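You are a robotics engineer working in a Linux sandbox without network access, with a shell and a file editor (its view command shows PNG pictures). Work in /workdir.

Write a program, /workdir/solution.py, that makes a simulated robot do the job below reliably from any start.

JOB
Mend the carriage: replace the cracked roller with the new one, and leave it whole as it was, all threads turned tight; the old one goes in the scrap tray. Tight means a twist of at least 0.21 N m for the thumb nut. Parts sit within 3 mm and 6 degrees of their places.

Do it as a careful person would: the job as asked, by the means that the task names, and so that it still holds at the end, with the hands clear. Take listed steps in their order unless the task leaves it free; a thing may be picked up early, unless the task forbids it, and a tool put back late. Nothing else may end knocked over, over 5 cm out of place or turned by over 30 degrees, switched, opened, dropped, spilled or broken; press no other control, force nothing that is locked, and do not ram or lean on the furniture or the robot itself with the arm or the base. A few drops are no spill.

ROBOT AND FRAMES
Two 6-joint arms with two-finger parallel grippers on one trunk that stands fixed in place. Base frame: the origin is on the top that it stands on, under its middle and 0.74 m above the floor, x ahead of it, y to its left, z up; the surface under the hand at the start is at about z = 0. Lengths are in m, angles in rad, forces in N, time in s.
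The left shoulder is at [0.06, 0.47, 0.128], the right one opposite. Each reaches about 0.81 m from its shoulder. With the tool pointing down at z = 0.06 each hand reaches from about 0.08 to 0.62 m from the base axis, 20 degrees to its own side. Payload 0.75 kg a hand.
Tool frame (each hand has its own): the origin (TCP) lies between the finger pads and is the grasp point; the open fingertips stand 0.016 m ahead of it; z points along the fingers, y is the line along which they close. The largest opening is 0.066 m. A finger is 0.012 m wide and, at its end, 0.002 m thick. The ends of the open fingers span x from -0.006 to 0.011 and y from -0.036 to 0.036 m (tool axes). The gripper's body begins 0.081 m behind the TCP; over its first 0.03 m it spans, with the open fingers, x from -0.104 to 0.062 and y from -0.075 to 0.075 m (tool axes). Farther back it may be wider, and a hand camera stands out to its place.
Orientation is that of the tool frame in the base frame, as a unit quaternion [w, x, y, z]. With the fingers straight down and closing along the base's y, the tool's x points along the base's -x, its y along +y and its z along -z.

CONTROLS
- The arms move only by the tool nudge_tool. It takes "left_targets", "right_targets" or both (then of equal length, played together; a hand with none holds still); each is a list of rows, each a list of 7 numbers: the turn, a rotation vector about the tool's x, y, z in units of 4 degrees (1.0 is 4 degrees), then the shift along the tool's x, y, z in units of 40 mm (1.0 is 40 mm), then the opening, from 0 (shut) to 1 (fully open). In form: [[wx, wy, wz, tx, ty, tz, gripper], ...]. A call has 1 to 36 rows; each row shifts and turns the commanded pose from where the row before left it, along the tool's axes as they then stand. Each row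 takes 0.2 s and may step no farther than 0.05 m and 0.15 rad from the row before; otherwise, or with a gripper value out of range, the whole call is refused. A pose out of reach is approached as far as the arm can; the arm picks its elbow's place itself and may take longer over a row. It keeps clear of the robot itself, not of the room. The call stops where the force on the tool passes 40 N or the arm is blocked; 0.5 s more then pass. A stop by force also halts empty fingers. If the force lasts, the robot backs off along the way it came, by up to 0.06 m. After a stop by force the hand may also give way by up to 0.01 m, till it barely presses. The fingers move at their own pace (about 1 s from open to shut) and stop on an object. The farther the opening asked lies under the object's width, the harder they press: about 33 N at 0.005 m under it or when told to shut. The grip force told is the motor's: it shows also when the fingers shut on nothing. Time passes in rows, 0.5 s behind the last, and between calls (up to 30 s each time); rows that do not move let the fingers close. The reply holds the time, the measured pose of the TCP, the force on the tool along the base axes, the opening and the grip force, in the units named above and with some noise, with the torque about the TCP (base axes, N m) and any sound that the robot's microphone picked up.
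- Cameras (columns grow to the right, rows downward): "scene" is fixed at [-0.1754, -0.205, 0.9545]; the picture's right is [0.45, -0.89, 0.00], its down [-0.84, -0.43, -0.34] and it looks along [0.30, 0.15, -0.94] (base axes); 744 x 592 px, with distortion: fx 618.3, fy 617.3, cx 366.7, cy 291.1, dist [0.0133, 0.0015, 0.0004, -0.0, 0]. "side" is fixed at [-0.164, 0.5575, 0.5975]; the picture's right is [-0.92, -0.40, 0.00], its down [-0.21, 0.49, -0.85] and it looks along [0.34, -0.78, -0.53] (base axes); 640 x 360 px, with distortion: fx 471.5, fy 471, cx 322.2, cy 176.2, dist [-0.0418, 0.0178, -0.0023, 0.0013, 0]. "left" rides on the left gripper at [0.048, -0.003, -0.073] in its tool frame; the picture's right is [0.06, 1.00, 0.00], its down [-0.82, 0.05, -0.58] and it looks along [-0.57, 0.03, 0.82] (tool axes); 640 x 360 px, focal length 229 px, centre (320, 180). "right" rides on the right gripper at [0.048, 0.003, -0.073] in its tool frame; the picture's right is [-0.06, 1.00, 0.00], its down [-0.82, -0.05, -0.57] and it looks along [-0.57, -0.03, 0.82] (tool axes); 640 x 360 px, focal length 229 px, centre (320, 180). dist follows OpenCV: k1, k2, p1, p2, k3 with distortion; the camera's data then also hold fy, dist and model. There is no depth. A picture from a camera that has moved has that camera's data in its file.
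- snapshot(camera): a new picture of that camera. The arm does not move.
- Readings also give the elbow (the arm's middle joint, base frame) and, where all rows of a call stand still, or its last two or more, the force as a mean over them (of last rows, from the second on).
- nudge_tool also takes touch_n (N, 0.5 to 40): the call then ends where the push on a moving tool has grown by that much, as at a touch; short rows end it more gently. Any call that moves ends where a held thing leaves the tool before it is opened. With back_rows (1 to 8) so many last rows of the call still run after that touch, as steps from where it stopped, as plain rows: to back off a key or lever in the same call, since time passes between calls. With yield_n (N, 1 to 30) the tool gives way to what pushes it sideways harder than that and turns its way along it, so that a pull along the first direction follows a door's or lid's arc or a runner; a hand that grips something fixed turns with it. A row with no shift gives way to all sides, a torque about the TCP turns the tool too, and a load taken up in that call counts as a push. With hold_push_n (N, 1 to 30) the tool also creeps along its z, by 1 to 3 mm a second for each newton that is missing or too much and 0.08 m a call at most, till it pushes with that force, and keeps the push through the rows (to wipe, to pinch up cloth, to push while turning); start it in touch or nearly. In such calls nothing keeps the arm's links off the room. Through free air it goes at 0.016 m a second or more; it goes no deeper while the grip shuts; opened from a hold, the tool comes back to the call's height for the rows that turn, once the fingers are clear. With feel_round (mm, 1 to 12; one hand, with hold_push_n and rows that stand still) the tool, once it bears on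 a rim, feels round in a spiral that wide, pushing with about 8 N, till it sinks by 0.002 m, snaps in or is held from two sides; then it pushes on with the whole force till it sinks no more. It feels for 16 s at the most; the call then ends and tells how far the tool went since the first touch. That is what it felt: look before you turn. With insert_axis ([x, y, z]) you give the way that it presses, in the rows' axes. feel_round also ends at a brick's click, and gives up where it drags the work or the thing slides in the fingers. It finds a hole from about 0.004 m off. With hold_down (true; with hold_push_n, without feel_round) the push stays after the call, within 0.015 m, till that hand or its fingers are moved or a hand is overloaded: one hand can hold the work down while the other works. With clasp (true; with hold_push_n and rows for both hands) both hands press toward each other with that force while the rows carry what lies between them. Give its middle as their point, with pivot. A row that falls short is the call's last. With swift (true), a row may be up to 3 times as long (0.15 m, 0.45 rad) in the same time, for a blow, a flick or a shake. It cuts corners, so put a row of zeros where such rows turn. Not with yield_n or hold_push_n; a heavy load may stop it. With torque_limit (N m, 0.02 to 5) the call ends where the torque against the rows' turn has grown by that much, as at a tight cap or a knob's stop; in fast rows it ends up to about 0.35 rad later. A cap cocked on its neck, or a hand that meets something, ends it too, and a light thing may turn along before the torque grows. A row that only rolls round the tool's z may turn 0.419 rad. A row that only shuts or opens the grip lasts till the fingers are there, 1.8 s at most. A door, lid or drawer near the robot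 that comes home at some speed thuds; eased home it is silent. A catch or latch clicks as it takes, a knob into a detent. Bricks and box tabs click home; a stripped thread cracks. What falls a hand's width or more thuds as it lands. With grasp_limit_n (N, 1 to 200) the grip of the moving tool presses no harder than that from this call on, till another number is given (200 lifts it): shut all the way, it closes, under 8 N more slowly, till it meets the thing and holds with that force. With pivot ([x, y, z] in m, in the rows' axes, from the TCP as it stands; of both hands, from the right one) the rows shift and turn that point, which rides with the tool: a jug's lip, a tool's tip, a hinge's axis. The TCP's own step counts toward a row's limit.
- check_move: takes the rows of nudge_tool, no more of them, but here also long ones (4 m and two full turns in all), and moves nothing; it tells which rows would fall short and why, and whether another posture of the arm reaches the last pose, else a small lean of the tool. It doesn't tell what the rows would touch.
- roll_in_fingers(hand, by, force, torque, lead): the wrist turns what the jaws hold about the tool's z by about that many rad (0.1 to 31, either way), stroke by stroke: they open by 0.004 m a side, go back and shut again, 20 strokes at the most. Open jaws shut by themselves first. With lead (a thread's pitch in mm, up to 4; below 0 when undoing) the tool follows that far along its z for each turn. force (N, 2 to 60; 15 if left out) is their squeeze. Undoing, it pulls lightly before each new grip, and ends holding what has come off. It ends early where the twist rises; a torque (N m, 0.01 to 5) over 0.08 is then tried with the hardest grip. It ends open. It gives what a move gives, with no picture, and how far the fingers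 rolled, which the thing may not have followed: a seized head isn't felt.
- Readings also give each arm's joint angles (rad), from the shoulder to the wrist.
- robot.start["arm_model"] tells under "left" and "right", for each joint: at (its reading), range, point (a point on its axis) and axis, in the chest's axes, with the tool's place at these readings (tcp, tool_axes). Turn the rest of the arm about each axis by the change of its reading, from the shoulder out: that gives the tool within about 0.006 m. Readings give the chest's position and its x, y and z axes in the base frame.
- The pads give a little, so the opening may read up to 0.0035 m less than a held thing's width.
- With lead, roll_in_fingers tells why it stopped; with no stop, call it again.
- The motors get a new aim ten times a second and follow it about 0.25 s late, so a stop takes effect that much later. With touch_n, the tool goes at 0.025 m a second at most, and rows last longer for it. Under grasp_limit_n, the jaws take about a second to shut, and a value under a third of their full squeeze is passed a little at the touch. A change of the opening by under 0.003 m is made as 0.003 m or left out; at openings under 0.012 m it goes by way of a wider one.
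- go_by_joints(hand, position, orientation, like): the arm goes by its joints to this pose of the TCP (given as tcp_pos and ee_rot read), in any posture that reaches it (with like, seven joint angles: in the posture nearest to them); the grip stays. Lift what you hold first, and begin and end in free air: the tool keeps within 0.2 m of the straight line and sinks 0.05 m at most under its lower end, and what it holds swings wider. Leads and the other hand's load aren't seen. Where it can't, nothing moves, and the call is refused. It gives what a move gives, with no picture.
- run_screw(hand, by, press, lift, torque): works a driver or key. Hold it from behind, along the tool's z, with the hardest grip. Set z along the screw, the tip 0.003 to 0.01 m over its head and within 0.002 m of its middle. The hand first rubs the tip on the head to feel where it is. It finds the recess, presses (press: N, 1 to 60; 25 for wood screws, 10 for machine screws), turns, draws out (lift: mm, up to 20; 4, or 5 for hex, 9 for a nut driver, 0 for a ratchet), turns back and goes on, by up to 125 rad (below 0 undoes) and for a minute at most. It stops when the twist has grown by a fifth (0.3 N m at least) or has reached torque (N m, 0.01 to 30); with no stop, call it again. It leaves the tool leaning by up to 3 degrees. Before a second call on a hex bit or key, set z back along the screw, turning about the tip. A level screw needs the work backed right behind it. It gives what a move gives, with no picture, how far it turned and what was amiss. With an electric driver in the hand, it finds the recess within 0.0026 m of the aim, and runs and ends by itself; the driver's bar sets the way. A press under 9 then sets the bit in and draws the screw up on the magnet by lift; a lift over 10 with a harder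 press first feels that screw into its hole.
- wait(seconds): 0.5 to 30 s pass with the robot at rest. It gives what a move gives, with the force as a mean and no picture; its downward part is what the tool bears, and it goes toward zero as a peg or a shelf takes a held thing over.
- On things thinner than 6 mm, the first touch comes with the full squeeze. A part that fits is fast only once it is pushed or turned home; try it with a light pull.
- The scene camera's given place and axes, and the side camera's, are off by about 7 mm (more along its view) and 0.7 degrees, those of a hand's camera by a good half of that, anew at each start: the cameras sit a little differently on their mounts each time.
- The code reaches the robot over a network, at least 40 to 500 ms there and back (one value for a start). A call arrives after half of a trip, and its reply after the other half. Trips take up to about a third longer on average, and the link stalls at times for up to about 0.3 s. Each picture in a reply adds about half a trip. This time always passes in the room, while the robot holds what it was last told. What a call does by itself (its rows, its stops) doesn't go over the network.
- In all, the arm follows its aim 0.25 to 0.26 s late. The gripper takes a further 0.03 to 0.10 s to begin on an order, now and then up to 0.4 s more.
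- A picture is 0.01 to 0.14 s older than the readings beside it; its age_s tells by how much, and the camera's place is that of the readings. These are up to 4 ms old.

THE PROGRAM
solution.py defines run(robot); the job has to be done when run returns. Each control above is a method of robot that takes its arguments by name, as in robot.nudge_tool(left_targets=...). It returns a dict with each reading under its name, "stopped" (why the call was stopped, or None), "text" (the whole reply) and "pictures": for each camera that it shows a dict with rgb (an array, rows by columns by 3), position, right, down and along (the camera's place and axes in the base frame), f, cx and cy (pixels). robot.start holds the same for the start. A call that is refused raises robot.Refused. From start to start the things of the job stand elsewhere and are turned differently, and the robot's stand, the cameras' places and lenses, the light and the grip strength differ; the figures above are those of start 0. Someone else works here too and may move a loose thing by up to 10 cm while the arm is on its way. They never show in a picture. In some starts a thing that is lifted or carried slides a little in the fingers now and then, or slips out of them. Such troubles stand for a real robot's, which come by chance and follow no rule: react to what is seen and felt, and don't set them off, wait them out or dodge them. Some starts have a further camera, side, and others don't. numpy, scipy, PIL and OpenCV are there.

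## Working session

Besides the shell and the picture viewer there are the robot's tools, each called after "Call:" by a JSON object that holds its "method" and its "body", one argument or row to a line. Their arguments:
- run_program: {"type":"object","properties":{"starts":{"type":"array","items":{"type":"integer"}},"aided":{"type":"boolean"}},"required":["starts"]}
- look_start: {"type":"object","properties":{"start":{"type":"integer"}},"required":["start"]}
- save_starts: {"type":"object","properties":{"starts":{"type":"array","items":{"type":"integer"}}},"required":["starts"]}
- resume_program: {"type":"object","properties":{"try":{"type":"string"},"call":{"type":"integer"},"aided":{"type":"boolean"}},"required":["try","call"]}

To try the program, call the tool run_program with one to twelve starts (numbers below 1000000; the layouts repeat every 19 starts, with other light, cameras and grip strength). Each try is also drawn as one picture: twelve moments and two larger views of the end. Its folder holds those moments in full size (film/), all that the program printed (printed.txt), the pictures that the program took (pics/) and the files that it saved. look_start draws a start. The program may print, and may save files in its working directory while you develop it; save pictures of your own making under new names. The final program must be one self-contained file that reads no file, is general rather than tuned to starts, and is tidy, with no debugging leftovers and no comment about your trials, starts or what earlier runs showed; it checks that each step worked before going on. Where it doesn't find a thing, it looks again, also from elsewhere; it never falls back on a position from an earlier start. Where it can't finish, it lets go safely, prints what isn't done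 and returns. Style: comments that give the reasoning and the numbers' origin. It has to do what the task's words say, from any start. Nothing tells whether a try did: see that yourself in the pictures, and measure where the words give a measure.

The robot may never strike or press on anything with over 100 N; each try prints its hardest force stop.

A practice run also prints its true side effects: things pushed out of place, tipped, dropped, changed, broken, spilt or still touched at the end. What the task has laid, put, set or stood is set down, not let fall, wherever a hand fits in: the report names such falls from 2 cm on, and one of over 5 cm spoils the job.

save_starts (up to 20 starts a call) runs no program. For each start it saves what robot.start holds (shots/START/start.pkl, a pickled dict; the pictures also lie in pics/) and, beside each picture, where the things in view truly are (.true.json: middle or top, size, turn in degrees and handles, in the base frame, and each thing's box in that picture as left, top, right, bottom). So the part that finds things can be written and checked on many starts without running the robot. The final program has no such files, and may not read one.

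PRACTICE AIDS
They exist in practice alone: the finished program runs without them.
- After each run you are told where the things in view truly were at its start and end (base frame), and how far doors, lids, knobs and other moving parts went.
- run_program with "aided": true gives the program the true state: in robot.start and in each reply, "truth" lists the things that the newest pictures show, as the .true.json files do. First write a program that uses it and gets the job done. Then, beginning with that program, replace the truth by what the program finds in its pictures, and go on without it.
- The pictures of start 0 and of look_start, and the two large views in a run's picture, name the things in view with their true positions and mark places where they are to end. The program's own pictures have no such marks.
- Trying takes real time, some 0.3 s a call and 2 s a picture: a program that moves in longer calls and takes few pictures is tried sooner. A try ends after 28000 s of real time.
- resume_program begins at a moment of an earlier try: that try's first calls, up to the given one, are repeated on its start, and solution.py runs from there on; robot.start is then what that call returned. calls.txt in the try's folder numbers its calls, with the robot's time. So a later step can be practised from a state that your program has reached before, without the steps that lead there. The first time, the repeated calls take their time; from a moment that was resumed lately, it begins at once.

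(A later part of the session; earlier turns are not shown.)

View /workdir/view/a.png

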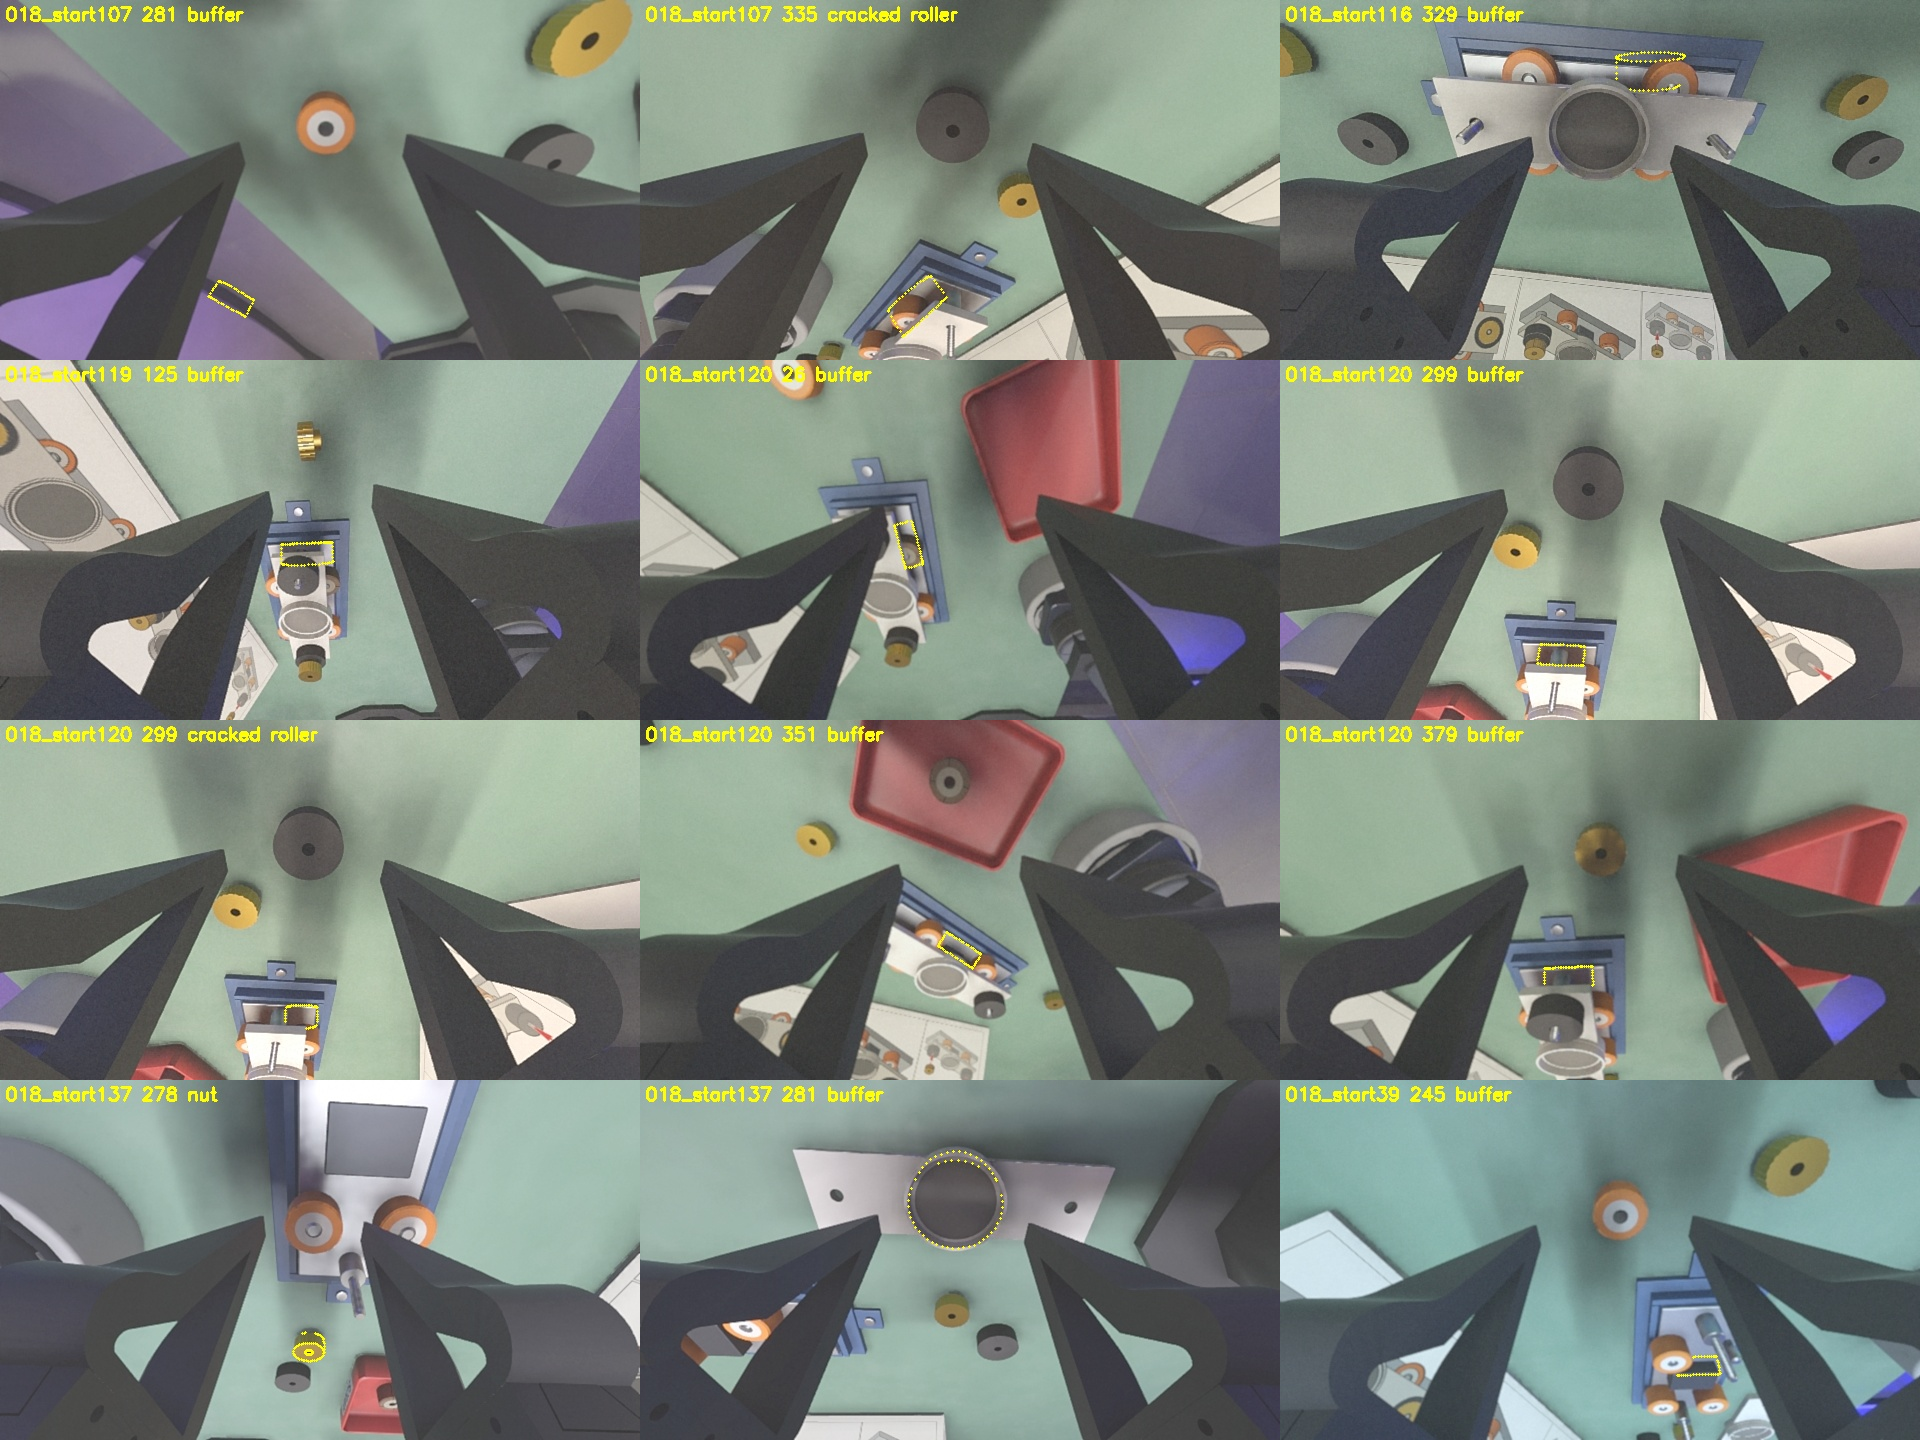

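```bash
cd /workdir && wc -l src/*.py && cat src/05_head.py src/10_geometry.py src/20_picture.py
```

```text
   11 src/05_head.py
   86 src/10_geometry.py
  106 src/20_picture.py
  370 src/30_shapes.py
   47 src/35_plan.py
  293 src/40_arm.py
  344 src/50_bench.py
  343 src/60_hands.py
  306 src/70_job.py
    9 src/80_run.py
 1915 total
"""Mends the carriage: changes its cracked roller and puts it together again.

The thumb nuts, the buffers and the deck come off and are parked on the top. The cracked roller
goes into the scrap tray and the new one onto its pin. Then deck, buffers and nuts go back, and
the nuts are turned tight.

The arms' readings are off by millimetres and degrees, far more than a stud forgives. So all work
is done in the frame of the jig that holds the carriage: each picture of a hand camera is fitted
to the jig's edges, which gives the hand's true pose, and to the edges of the part in question.
"""

import cv2
import numpy as np
from scipy.linalg import block_diag
from scipy.ndimage import gaussian_filter1d, uniform_filter1d
from scipy.spatial.transform import Rotation

MM = 0.001
DEG = np.pi / 180


# ---------------------------------------------------------------- rigid poses (4 x 4 matrices)

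def pose(rotation=np.eye(3), position=(0, 0, 0)):
    matrix = np.eye(4)
    matrix[:3, :3] = rotation
    matrix[:3, 3] = position
    return matrix


def inverse(matrix):
    return pose(matrix[:3, :3].T, -matrix[:3, :3].T @ matrix[:3, 3])


def apply(matrix, points):
    return np.asarray(points) @ matrix[:3, :3].T + matrix[:3, 3]


def twist(vector):
    """The pose for a rotation vector followed by a shift."""
    return pose(Rotation.from_rotvec(vector[:3]).as_matrix(), vector[3:6])


def untwist(matrix):
    return np.r_[Rotation.from_matrix(matrix[:3, :3]).as_rotvec(), matrix[:3, 3]]


def upright(x=0.0, y=0.0, z=0.0, yaw=0.0):
    return twist([0, 0, yaw, x, y, z])


def raised(matrix, height):
    return upright(z=height) @ matrix


def backed(tool, distance):
    return tool @ upright(z=-distance)


def pointing_down(x, y, z, yaw):
    """A tool pose with the fingers straight down; at yaw 0 they close along y."""
    return upright(x, y, z, yaw) @ np.diag([-1.0, 1, -1, 1])


def yaw_of(matrix):
    """The turn about the vertical, of an upright part or of a tool that points down."""
    return np.arctan2(-matrix[0, 1], matrix[1, 1])


def tilt_of(matrix):
    """The angle of a part's axis from straight up."""
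    return np.arccos(np.clip(matrix[2, 2], -1, 1))


def lean_of(tool):
    """A tool's turn from straight down about the line along which its fingers close."""
    return np.arctan2(tool[2, 0], -tool[2, 2])


def wrapped(angle, period=2 * np.pi):
    return (angle + period / 2) % period - period / 2


def nearest_rotation(matrix):
    left, _, right = np.linalg.svd(matrix)
    return left @ right


def derivative(function, at, step=1e-5):
    value = function(at)
    return np.column_stack([(function(at + step * unit) - value) / step for unit in np.eye(len(at))])


def grid(*axes):
    return np.stack(np.meshgrid(*axes, indexing="ij"), -1).reshape(-1, len(axes))


# ---------------------------------------------------------------- pictures

class Picture:
    """One picture, with its colours taken relative to the green top.

    Logarithms of colour ratios don't change with shade, and subtracting the top's own ratios
    removes the camera's colour cast. `red` is log(R/G), `blue` is log(B/G), `light` is log(G).
    """

    def __init__(self, data):
        self.rgb = np.asarray(data["rgb"], np.float32)
        self.focal = np.array([data["f"], data.get("fy", data["f"])])
        self.centre = np.array([data["cx"], data["cy"]]) - 0.5
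        self.distortion = data.get("dist")
        axes = np.column_stack([data["right"], data["down"], data["along"]])
        self.given_pose = pose(nearest_rotation(axes), data["position"])

        self.logs = logs = np.log(cv2.GaussianBlur(self.rgb, (0, 0), 0.8) + 5)
        red, blue, light = logs[..., 0] - logs[..., 1], logs[..., 2] - logs[..., 1], logs[..., 1]
        greenish = (red < -0.05) & (red + blue < -0.15) & (light > np.percentile(light, 90) - 0.9)
        if not greenish.any():
            greenish = light > 0
        self.red, self.blue, self.light = (c - np.median(c[greenish]) for c in (red, blue, light))
        self.hidden = np.zeros_like(self.light)  # where the fingers are in the way
        self.camera = None                       # the camera's true pose in the jig's frame
        self._maps = {}

    def shows(self, stuff):
        """A map from 0 to 1 of how much each pixel looks like that stuff."""
        if stuff not in self._maps:
            self._maps[stuff] = COLOURS[stuff](self).astype(np.float32)
        return self._maps[stuff]

    def side(self, stuff):
        """A map that is high on that stuff and low on what a part may lie on."""
        ground = self.shows("top") + self.shows("jig") + self.shows("tray")
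        return (1.6 * self.shows(stuff) - 0.9 * ground) * (1 - self.hidden)

    def pixels(self, points):
        """Where points, given in the camera's frame, show."""
        xy = points[..., :2] / np.maximum(points[..., 2:], 1e-3)
        if self.distortion is not None:
            k1, k2, p1, p2, k3 = self.distortion
            x, y = xy[..., :1], xy[..., 1:]
            r2 = np.minimum(x * x + y * y, 1.0)
            xy = xy * (1 + r2 * (k1 + r2 * (k2 + r2 * k3))) + np.concatenate(
                [2 * p1 * x * y + p2 * (r2 + 2 * x * x), 2 * p2 * x * y + p1 * (r2 + 2 * y * y)], -1)
        return xy * self.focal + self.centre

    def covers(self, pixels, margin=4):
        size = np.array(self.rgb.shape[1::-1])
        return ((pixels > margin) & (pixels < size - 1 - margin)).all(-1)


def ramp(values, low, high):
    return np.clip((values - low) / (high - low), 0, 1)


# Measured (red, blue) relative to the top: jig (0.12, 0.31), brass (0.43, -0.6), roller
# (0.67, -0.3), cracked roller (0.37, 0.0), bare metal and paper (0.23, 0.11), rubber and the
# fingers (0.2, 0.2) at a third of the top's brightness, tray (0.9, 0.15). Glare draws each of
# them toward the paper's, so brass and orange are told apart by their direction from there.
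# In deep shade the top turns bluish, up to (0.07, 0.28); "green" takes that in, too.
COLOURS = {
    "top": lambda p: np.exp(-(p.red ** 2 + p.blue ** 2) / (2 * 0.09 ** 2)),
    "green": lambda p: ramp(p.red, 0.16, 0.08),
    "jig": lambda p: ramp(p.blue, 0.12, 0.24) * ramp(p.blue - p.red, 0.02, 0.12),
    "brass": lambda p: ramp(-p.blue, 0.0, 0.15) * ramp(p.red, 0.05, 0.15) * ramp(p.blue + 1.7 * p.red, 0.5, 0.4),
    "orange": lambda p: (ramp(p.red, 0.38, 0.5) * ramp(p.blue + 0.2 * p.red, 0.14, 0.06)
                         * ramp(p.blue + 2 * p.red, 0.57, 0.7)),
    "brown": lambda p: ramp(p.red, 0.24, 0.32) * ramp(p.red, 0.55, 0.45) * ramp(abs(p.blue), 0.2, 0.12),
    "tray": lambda p: ramp(p.red, 0.45, 0.6) * ramp(p.blue, -0.05, 0.05),
    "pale": lambda p: (np.exp(-((p.red - 0.23) ** 2 + (p.blue - 0.12) ** 2) / (2 * 0.1 ** 2))
                       * ramp(p.light, -0.9, -0.5)),
    "dark": lambda p: ramp(p.light, -0.45, -0.8) * (1 - p.shows("top")) * (1 - p.shows("jig")) * (1 - p.shows("tray")),
}


def sample(image, pixels):
    flat = pixels.astype(np.float32).reshape(len(pixels), -1, 2)
    values = cv2.remap(image, flat[..., 0], flat[..., 1], cv2.INTER_LINEAR,
                       borderMode=cv2.BORDER_REPLICATE)
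    return values.reshape(pixels.shape[:-1] + image.shape[2:])


def find_edges(picture, pixels, normals, reach, side=None):
    """Looks along each normal for an edge; returns its offset in pixels and whether there is one.

    `side` is a map that is +1 behind the edge and -1 before it. It picks the edge, though only
    within 3 pixels, as strong colours bleed; the steepest change next to that gives its place.
    """
    steps = np.arange(-reach - 4, reach + 4.01, 0.5)
    probes = pixels[:, None] + normals[:, None] * steps[:, None]
    slope = np.linalg.norm(gaussian_filter1d(sample(picture.rgb, probes), 1.6, axis=1, order=1), axis=2)
    weight = (abs(steps) <= reach) * 1.0
    if side is not None:
        smooth = uniform_filter1d(sample(side, probes), 5, axis=1)
        drop = np.pad(smooth[:, :-10] - smooth[:, 10:], ((0, 0), (5, 5))) * weight
        away = steps - steps[drop.argmax(1)][:, None]
        weight = np.maximum(1 - (away / 3.6) ** 2, 0) * (drop.max(1) > 0.7)[:, None]
    peaks = (slope >= np.roll(slope, 1, 1)) & (slope >= np.roll(slope, -1, 1)) & (slope > 1.2)
    strength = (slope * weight * peaks)[:, 1:-1]
    best = strength.argmax(1) + 1
    before, peak, after = (slope[np.arange(len(best)), best + k] for k in (-1, 0, 1))
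    offset = steps[best] + 0.25 * (before - after) / np.minimum(before - 2 * peak + after, -1e-6)
    return offset, strength.max(1) > 0
```

```bash
cd /workdir && cat src/30_shapes.py src/35_plan.py
```

```text
# ---------------------------------------------------------------- shapes and their edges
# An edge is an array of rows (x, y, z, dx, dy, dz): points with the direction in which the edge
# runs there, anticlockwise round its shape as the camera sees it.

def segment(start, end, count, span=(0.05, 0.95)):
    start, end = np.asarray(start, float), np.asarray(end, float)
    direction = (end - start) / (np.linalg.norm(end - start) + 1e-12)
    return np.c_[start + (end - start) * np.linspace(*span, count)[:, None], np.tile(direction, (count, 1))]


def circle(radius, z, count=48):
    turn = np.arange(count) * 2 * np.pi / count
    cos, sin = np.cos(turn), np.sin(turn)
    return np.c_[radius * cos, radius * sin, np.full(count, z), -sin, cos, 0 * turn]


def prism_outline(corners, foot, top, eye, spacing=4 * MM):
    """The outline of a low prism: the foot of the sides that face the eye, the top of the rest."""
    sides = []
    for start, end in zip(np.asarray(corners, float), np.roll(corners, -1, axis=0)):
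        run = end - start
        z = foot if (eye[:2] - start) @ (run[1], -run[0]) > 0 else top
        sides.append(segment((*start, z), (*end, z), int(np.linalg.norm(run) / spacing) + 2))
    return np.vstack(sides)


def rectangle(half_x, half_y):
    return [(-half_x, -half_y), (half_x, -half_y), (half_x, half_y), (-half_x, half_y)]


def moved(matrix, edge):
    return np.c_[apply(matrix, edge[:, :3]), edge[:, 3:] @ matrix[:3, :3].T]


class Solid:
    """A cylinder (size = radius) or a box (size = two half widths) on its frame's z axis."""

    def __init__(self, size, foot, top):
        self.size, self.foot, self.top = size, foot, top

    def beside(self, points):
        """How far points lie outside its footprint; below zero within."""
        if np.isscalar(self.size):
            return np.hypot(points[..., 0], points[..., 1]) - self.size
        past = abs(points[..., :2]) - self.size
        return np.linalg.norm(np.maximum(past, 0), axis=-1) + np.minimum(past.max(-1), 0)

    def rim(self, z):
        if np.isscalar(self.size):
            return circle(self.size, z, 16)[:, :3]
        corners = np.c_[rectangle(*self.size), np.full(4, z)]
        return np.vstack([corners, prism_outline(corners[:, :2], z, z, np.zeros(3), 15 * MM)[:, :3]])

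    def outline(self, eye):
        """A cylinder's outline, and the near arc of the face that shows."""
        rims = circle(self.size, self.foot), circle(self.size, self.top)
        facing = (rims[0][:, :2] @ eye[:2] / self.size - self.size) / np.linalg.norm(eye)
        shown = eye[2] < self.foot, eye[2] > self.top
        outline = [rim[(facing > 0) != face] for rim, face in zip(rims, shown)]
        count = int((self.top - self.foot) * facing.max() / (2.5 * MM))
        outline += [segment(rims[0][k, :3], rims[1][k, :3], count, (0.2, 0.8))
                    for k in np.flatnonzero((facing > 0) != np.roll(facing > 0, 1))]
        outline = np.vstack(outline)
        outward, to_eye = outline[:, :3] - (0, 0, (self.foot + self.top) / 2), eye - outline[:, :3]
        outline[:, 3:] *= np.sign((np.cross(outward, outline[:, 3:]) * to_eye).sum(1))[:, None]
        return outline, np.vstack([rim[(facing > 0.15) & face] for rim, face in zip(rims, shown)])

    def hides(self, points, eye, margin):
        ray = eye - points
        ray = np.where(abs(ray) < 1e-9, 1e-9, ray)
        ends = [np.array([self.foot - points[:, 2], self.top - points[:, 2]]) / ray[:, 2]]
        if np.isscalar(self.size):
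            a, b = (ray[:, :2] ** 2).sum(1), (points[:, :2] * ray[:, :2]).sum(1)
            c = (points[:, :2] ** 2).sum(1) - (self.size + margin) ** 2
            root = np.sqrt(np.maximum(b * b - a * c, 0))
            ends.append(np.array([-b - root, -b + root]) / a)
        else:
            for axis, half in enumerate(np.add(self.size, margin)):
                ends.append(np.array([-half - points[:, axis], half - points[:, axis]]) / ray[:, axis])
        ends = np.sort(ends, axis=1)
        return np.maximum(ends[:, 0].max(0), 0.005) < np.minimum(ends[:, 1].min(0), 1)


class Shape:
    """Solids of one colour, with the frame in the middle of their foot.

    Seen from above, the colour fills at least `share` of a band as wide as `band` inside the
    outline. `round` says that a turn about its z axis makes no difference, and `squash` is the
    share of its width that it loses between the fingers.
    """

    squash = 0.0

    def __init__(self, solids, colour=None, share=0.6, band=0.0):
        self.solids, self.colour, self.share, self.band = solids, colour, share, band
        self.round = all(np.isscalar(solid.size) for solid in solids)
        self.height = max(solid.top for solid in solids)
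        self.extent = max(np.linalg.norm(solid.size) for solid in solids)
        self.middle = np.array([0, 0, self.height / 2])
        self.corners = np.vstack([solid.rim(z) for solid in solids for z in (solid.foot, solid.top)])
        self.footprint = np.vstack([solid.rim(0) for solid in solids])

    def beside(self, points):
        return np.min([solid.beside(points) for solid in self.solids], axis=0)

    def bands(self, points):
        """Which points lie just within its outline, and which just around it.

        Seen aslant, a thing reaches past its outline by up to half its height.
        """
        outside = self.beside(points)
        past = outside - self.height / 2
        return (outside < 0) & (outside > -self.band), (past > 2 * MM) & (past < 8 * MM)

    def clearance(self, points):
        return np.min([np.maximum(solid.beside(points), np.maximum(points[..., 2] - solid.top, solid.foot - points[..., 2]))
                       for solid in self.solids], axis=0)

    def hides(self, points, eye, margin):
        return np.any([solid.hides(points, eye, margin) for solid in self.solids], axis=0)

    def lowest(self, place):
        return apply(place, self.corners)[:, 2].min()

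    def upside_down(self, place):
        """Turned over so that its main body stays where it is."""
        return place @ twist([np.pi, 0, 0, 0, 0, self.solids[0].foot + self.solids[0].top])

    def either_way(self, place):
        return [place] + [self.upside_down(place)] * bool(self.boss)


class Ring(Shape):
    """A roller, buffer or nut.

    Its side shows between the heights `rims`. `circles` are the radii of further sharp edges on
    its upper and its lower face. Only the nut has a `boss`, on which it stands, and so a right way up.
    """

    def __init__(self, radius, height, rims, circles, colour, band, boss=None, chamfered=False):
        super().__init__([Solid(radius, rims[0] if boss else 0, height)] + [Solid(boss, 0, rims[0])] * bool(boss),
                         colour, band=band)
        self.radius, self.side, self.circles = radius, Solid(radius, *rims), circles
        self.boss, self.chamfered = self.solids[1] if boss else None, chamfered

    def edges(self, eye):
        """Its outline against what lies behind it, and the edges within that."""
        outline, near_arc = self.side.outline(eye)
        inner = [near_arc[:0 if self.chamfered else None]]
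        if abs(eye[2] - self.middle[2]) > 0.3 * np.linalg.norm(eye):
            z, radii = (self.height, self.circles[0]) if eye[2] > 0 else (0, self.circles[-1])
            inner += [circle(radius, z, 28 if self.boss else 18) for radius in radii]
        if self.boss:
            # Brass on brass hardly shows, so the boss counts only where it stands out beside the head.
            boss = self.boss.outline(eye)[0]
            outline = np.vstack([outline[~self.boss.hides(2 * outline[:, :3] - eye, eye, 0)],
                                 boss[~self.side.hides(2 * boss[:, :3] - eye, eye, 0)]])
        return outline, np.vstack(inner)

    def attitudes(self):
        """Rotations that point its axis every way, about 18 degrees apart (a spiral on the sphere)."""
        index = np.arange(120 if self.boss else 64)
        return Rotation.from_euler("ZY", np.c_[index * 2.4, np.arccos(1 - index / 60)]).as_matrix()


class Deck(Shape):
    """The plate with the cup in its middle and a hole for each stud."""

    radius, plate, half, boss = 29 * MM, 7.25 * MM, (23.9 * MM, 86.9 * MM), None

    def __init__(self):
        super().__init__([Solid(self.half, 0, self.plate), Solid(self.radius, 0, 16 * MM)], "pale", band=15 * MM)

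    def edges(self, eye):
        """The far sides, the holes and the cup's floor.

        A near side mirrors its surroundings, so that either of its two edges may be the one that shows.
        """
        outline = prism_outline(rectangle(*self.half), 0, self.plate, eye)
        outline = outline[outline[:, 2] > 0]
        holes = [moved(upright(y=y), circle(3.9 * MM, self.plate, 16)) for y in (-STUD_Y, STUD_Y)]
        return (outline[~self.solids[1].hides(outline[:, :3], eye, 2 * MM)],
                np.vstack([circle(23.9 * MM, 10.9 * MM), *holes]))

    def attitudes(self):
        """Every turn, and as far aslant as it can lean on the carriage."""
        return Rotation.from_euler("ZXY", grid(np.arange(-90, 90, 6), np.arange(-24, 25, 12), [-20, 0, 20]),
                                   degrees=True).as_matrix()


class Tray(Shape):
    floor, wall = 4 * MM, 2 * MM

    def __init__(self):
        super().__init__([Solid((50 * MM, 65 * MM), 0, 26 * MM)], "tray", 0.8, 20 * MM)

    def clearance(self, points):
        """It is hollow, but for points down on the top."""
        outside = self.beside(points)
        off_wall = np.where(points[..., 2] > MM, abs(outside + self.wall) - self.wall, outside)
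        return np.maximum(off_wall, points[..., 2] - self.height)


class Leaflet(Shape):
    """The leaflet stands like a tent. Its frame lies in the middle of its front foot."""

    half_width, ridge_x, ridge_z = 0.21, 0.097, 0.265

    def __init__(self):
        super().__init__([Solid((MM, self.half_width), 0, 0)], "pale", 0.7, 20 * MM)

    def beside(self, points):
        """Seen from the front it covers all that lies behind it, too."""
        return Solid((1, self.half_width), 0, 0).beside(points[..., :2] - (1, 0))

    def bands(self, points):
        return [band & (points[..., 0] < self.band) for band in super().bands(points)]

    def outside(self, points, margin=0.0):
        """How far points lie outside its two faces, its ridge and its two ends."""
        x, y, z = np.moveaxis(points - (self.ridge_x, 0, self.ridge_z), -1, 0)
        slope, end = np.arctan2(self.ridge_z, self.ridge_x), self.half_width + margin
        x, up = x * np.sin(slope), z * np.cos(slope)
        return np.stack([up - x, up + x, z, y - end, -y - end], -1)

    def clearance(self, points):
        return self.outside(points).max(-1)

    def hides(self, points, eye, margin):
        """Whether the line of sight enters all five bounds before it leaves one."""
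        near, far = self.outside(points, margin), self.outside(eye, margin)
        cut = near / (near - far + 1e-12)
        return np.where(near > 0, np.where(far > 0, 1, cut), 0).max(1) < np.where(far > 0, cut, 1).min(1)


# Sizes and places in the jig's frame (origin on the top under the carriage's middle, y along
# the carriage), measured by fitting these very edges to many close pictures at once.
NUT = Ring(13.8 * MM, 16 * MM, (4.8 * MM, 15.9 * MM), [[3.3 * MM], [4.1 * MM]], "brass", 10 * MM, boss=8 * MM)
BUFFER = Ring(18.9 * MM, 14 * MM, (0, 14 * MM), [[]], "dark", 14 * MM)  # its hole is black on black
BUFFER.squash = 0.035
ROLLER, OLD_ROLLER = (Ring(15 * MM, 16 * MM, (0.3 * MM, 15.2 * MM), [[4.3 * MM, 9.7 * MM]], colour, 5 * MM, chamfered=True)
                      for colour in ("orange", "brown"))
DECK, TRAY, LEAFLET = Deck(), Tray(), Leaflet()
CUP_FLOOR = Ring(23.9 * MM, 0, (0, 0), [[]], "dark", 0)
MAST = Shape([Solid(47 * MM, 0, 45 * MM), Solid(36 * MM, 0, 85 * MM), Solid(18 * MM, 0, 1.0)], "dark")
ARM_FOOT = Shape([Solid(112 * MM, 0, 15 * MM), Solid(60 * MM, 0, 150 * MM)], "dark")
JIG_HALF, JIG_TOP, TAB_HALF, TAB_END = (50.2 * MM, 100.2 * MM), 5.5 * MM, 12.2 * MM, 122.2 * MM
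JIG = Shape([Solid(JIG_HALF, 0, JIG_TOP), Solid((TAB_HALF, TAB_END), 0, JIG_TOP)], "jig", band=12 * MM)
CHASSIS_HALF, CHASSIS_BEVEL = (32.4 * MM, 82.7 * MM), 17.2 * MM
POCKET = Solid((40 * MM, 90 * MM), 7 * MM, 16 * MM)
STUD_Y, STUD_TOP, PIN_TOP = 70 * MM, 64 * MM, 35 * MM
PINS = [(x * MM, y * MM) for x in (-24, 24) for y in (-40, 40)]
ROLLER_SEAT, DECK_SEAT, BUFFER_SEAT, NUT_SEAT = 18 * MM, 36 * MM, 43 * MM, 57 * MM
CHASSIS = Shape([Solid(POCKET.size, 0, ROLLER_SEAT)])
AIRSPACE = Shape([Solid(POCKET.size, 0, STUD_TOP)])  # a hand on its way keeps out of this
STUD = Shape([Solid(3 * MM, 0, STUD_TOP), Solid(7 * MM, 0, DECK_SEAT)])
PIN = Shape([Solid(4 * MM, 0, PIN_TOP)])


def jig_outline(eye):
    (x, y), t, end = JIG_HALF, TAB_HALF, TAB_END
    half = [(x, -y), (x, y), (t, y), (t, end), (-t, end), (-t, y)]
    outline = prism_outline(half + [(-a, -b) for a, b in half], 0, JIG_TOP, eye)
    outline[(abs(outline[:, 1]) > y + 1e-4) & (outline[:, 2] > 0), 2] = 3.6 * MM  # the tabs are thinner
    return outline[~POCKET.hides(outline[:, :3], eye, 0)]


# Corners of one finger in the tool's frame, with y counted from its pad: its shoulder, the two
# corners of its tip, its heel, and the rim of its window. Measured like the parts.
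FINGER = {name: np.array(corner) * MM for name, corner in {
    "shoulder": (16.46, 21.12, -27.65), "tip": (7.95, 0.58, 16.53), "far tip": (-2.02, 0.18, 15.49),
    "heel": (-25.1, 6.59, -47.93), "w1": (6.74, 6.1, -32.02), "w2": (9.13, 7.03, -43.62),
    "w3": (23.04, 7.99, -58.29), "w4": (23.14, 7.66, -56.43), "w5": (13.96, 8.04, -56.37)}.items()}
FINGER_EDGES = [("shoulder", "tip", 24, (0.04, 0.96)), ("tip", "far tip", 6, (0.15, 0.85)),
                ("far tip", "heel", 24, (0.04, 0.96)), ("w1", "w2", 8, (0.15, 0.85)),
                ("w2", "w3", 8, (0.1, 0.6)), ("w4", "w5", 8, (0.35, 0.85))]
TIP_AHEAD, WIDE_OPEN = 16 * MM, 66 * MM


def hand_points(opening):
    """Points of the fingers, their carriers, the gripper's body and the wrist, too close for the mast to fit between."""
    finger = np.vstack([segment(FINGER[a], FINGER[b], 5, (0, 1))[:, :3]
                        for a, b in (("tip", "shoulder"), ("far tip", "heel"))]
                       + [np.array([(20, 42, -30), (-20, 42, -30)]) * MM]) + (0, opening / 2, 0)
    body = [Solid((83 * MM - inset, 75 * MM - inset), 0, 0).rim(-81 * MM) - (21 * MM, 0, 0) for inset in (0, 28 * MM)]
    wrist = [circle(45 * MM, z, 12)[:, :3] for z in (-0.14, -0.2)]
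    return np.vstack([finger, finger * (1, -1, 1), *body, *wrist])


def finger_edges(opening):
    one = np.vstack([segment(FINGER[a], FINGER[b], count, span) for a, b, count, span in FINGER_EDGES])
    one[:, 1] += opening / 2
    return np.vstack([one, one * (1, -1, 1, -1, 1, -1)])


def finger_shadow(picture, tool_to_camera, opening):
    """The part of a hand camera's picture that the fingers may cover."""
    corners = np.array([FINGER["heel"], FINGER["far tip"], FINGER["tip"], FINGER["tip"] + (0, 2 * MM, 0),
                        FINGER["shoulder"], (0.018, 0.08, -0.027), (-0.03, 0.08, -0.06), (-0.03, 0.006, -0.06)])
    mask = np.zeros(picture.rgb.shape[:2], np.uint8)
    for sign in (1, -1):
        points = (corners + (0, opening / 2, 0)) * (1, sign, 1)
        cv2.fillPoly(mask, [np.round(picture.pixels(apply(tool_to_camera, points))).astype(np.int32)], 1)
    return cv2.dilate(mask, np.ones((7, 7), np.uint8)).astype(np.float32)


# ---------------------------------------------------------------- fitting edges to a picture

def project_edge(picture, to_camera, edge):
    """The pixels of an edge's points, and the normals there that point out of the shape."""
    pixels = picture.pixels(apply(to_camera, edge[:, :3]))
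    along = picture.pixels(apply(to_camera, edge[:, :3] + 1e-4 * edge[:, 3:])) - pixels
    along /= np.linalg.norm(along, axis=-1, keepdims=True) + 1e-12
    return pixels, np.c_[-along[:, 1], along[:, 0]]


class Fit:
    """Finds the unknowns `state` that lay a model's edges on those of a picture.

    frames(state) gives the poses of the model's bodies in the camera's frame; edges(state, reach)
    gives the edges in view as (body's index, edge, side map or None). `spread` is the covariance
    of the unknowns beforehand. Edges are sought within ever smaller reaches, and those that lie
    far off count little, so a partly hidden or shiny outline does no harm.
    """

    EDGE_NOISE = 0.7  # pixels; the scatter is 0.25, but neighbouring points err alike

    def __init__(self, picture, frames, edges, spread, reaches, start=None):
        prior = np.linalg.inv(spread)
        self.state = np.zeros(len(spread)) if start is None else np.array(start, float)
        self.spread = spread
        for reach in reaches:
            self.count, self.share = 0, 0.0
            matches, expected, poses = [np.zeros((0, 8))], 0, frames(self.state)
            for body, edge, side in edges(self.state, reach):
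                pixels, normals = project_edge(picture, poses[body], edge)
                shown = picture.covers(pixels)
                if shown.any():
                    edge, pixels, normals = edge[shown], pixels[shown], normals[shown]
                    offset, found = find_edges(picture, pixels, normals, reach, side)
                    matches.append(np.c_[np.full(len(edge), body), edge[:, :3],
                                         pixels + normals * offset[:, None], normals][found])
                    expected += len(edge)
            bodies, points, self.seen, normals = np.split(np.vstack(matches), [1, 4, 6], axis=1)
            if len(points) < 6:
                continue

            def misfit(state):
                own = np.array(frames(state))[bodies[:, 0].astype(int)]
                local = np.einsum("nij,nj->ni", own[:, :3, :3], points) + own[:, :3, 3]
                return ((picture.pixels(local) - self.seen) * normals).sum(1)

            slope = derivative(misfit, self.state)
            for scale in np.geomspace(reach / 2, reach / 5, 5):
                error = misfit(self.state)
                weighted = slope.T / (1 + (error / scale) ** 2) / self.EDGE_NOISE ** 2
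                self.spread = np.linalg.inv(weighted @ slope + prior)
                self.state = self.state - self.spread @ (weighted @ error + prior @ self.state)
            self.close = abs(misfit(self.state)) < 0.8
            self.count, self.share = self.close.sum(), self.close.sum() / expected


def best_start(picture, to_camera, edge, side, candidates, width):
    """Of many states, the one whose edge has most of `side` within and least of it without."""
    pixels, normals = project_edge(picture, to_camera(candidates[len(candidates) // 2]), edge)
    pixels = np.array([picture.pixels(apply(to_camera(state), edge[:, :3])) for state in candidates])
    drop = sample(side, pixels - width * normals) - sample(side, pixels + width * normals)
    return candidates[(drop * picture.covers(pixels)).sum(1).argmax()]


# ---------------------------------------------------------------- finding things from afar

class Plan:
    """A picture redrawn as seen from straight above: a square of a level plane round `centre`."""

    def __init__(self, picture, centre, half, z, cell=2 * MM):
        steps = np.arange(-half, half + cell / 2, cell)
        self.picture, self.cell = picture, cell
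        self.points = grid(centre[0] + steps, centre[1] + steps, [z]).reshape(len(steps), -1, 3)
        local = apply(inverse(picture.camera), self.points)
        self.pixels = picture.pixels(local)
        # Far off the axis the distortion's formula folds back into the picture.
        ahead = np.linalg.norm(local[..., :2], axis=-1) < 1.7 * local[..., 2]
        self.seen = ahead & picture.covers(self.pixels) & (sample(picture.hidden, self.pixels) < 0.1)

    def leave_out(self, shape, place, margin):
        """Counts as unseen what lies behind that shape."""
        points, eye = (apply(inverse(place), at) for at in (self.points.reshape(-1, 3), self.picture.camera[:3, 3]))
        self.seen &= ~shape.hides(points, eye, margin).reshape(self.seen.shape)

    def shows(self, stuff):
        return sample(self.picture.shows(stuff), self.pixels) * self.seen

    def mean(self, values, mask):
        """The mean under a mask round each cell; it fades where over 40 % of the mask is unseen."""
        kernel = (mask / mask.sum()).astype(np.float32)
        total, seen = (cv2.filter2D(image.astype(np.float32), -1, kernel, borderType=cv2.BORDER_CONSTANT)
                       for image in (values, self.seen))
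        return total / np.maximum(seen, 0.6)

    def find(self, shape, allowed=True, yaws=None, on_top=True):
        """The best place for a shape, with a score from 0 to 1: its colour within, the top around."""
        colour, top = self.shows(shape.colour), self.shows("top")
        count = int((shape.extent + 25 * MM) / self.cell)
        steps = np.arange(-count, count + 1) * self.cell
        offsets = grid(steps, steps, [0]).reshape(len(steps), -1, 3)
        if yaws is None:
            yaws = [0] if shape.round else np.arange(-90, 90, 4) * DEG
        best, place = 0.0, None
        for yaw in yaws:
            within, around = shape.bands(apply(upright(yaw=-yaw), offsets))
            contrast = self.mean(colour, within) - self.mean(colour, around)
            setting = self.mean(top, around) if on_top else 0.7 + 0.3 * self.mean(top, around)
            score = np.maximum(contrast, 0) * setting * (1 - self.mean(top, within)) * allowed
            if score.max() > best:
                best, place = score.max(), upright(*self.points.reshape(-1, 3)[score.argmax(), :2], 0, yaw)
        return place, best / shape.share
```

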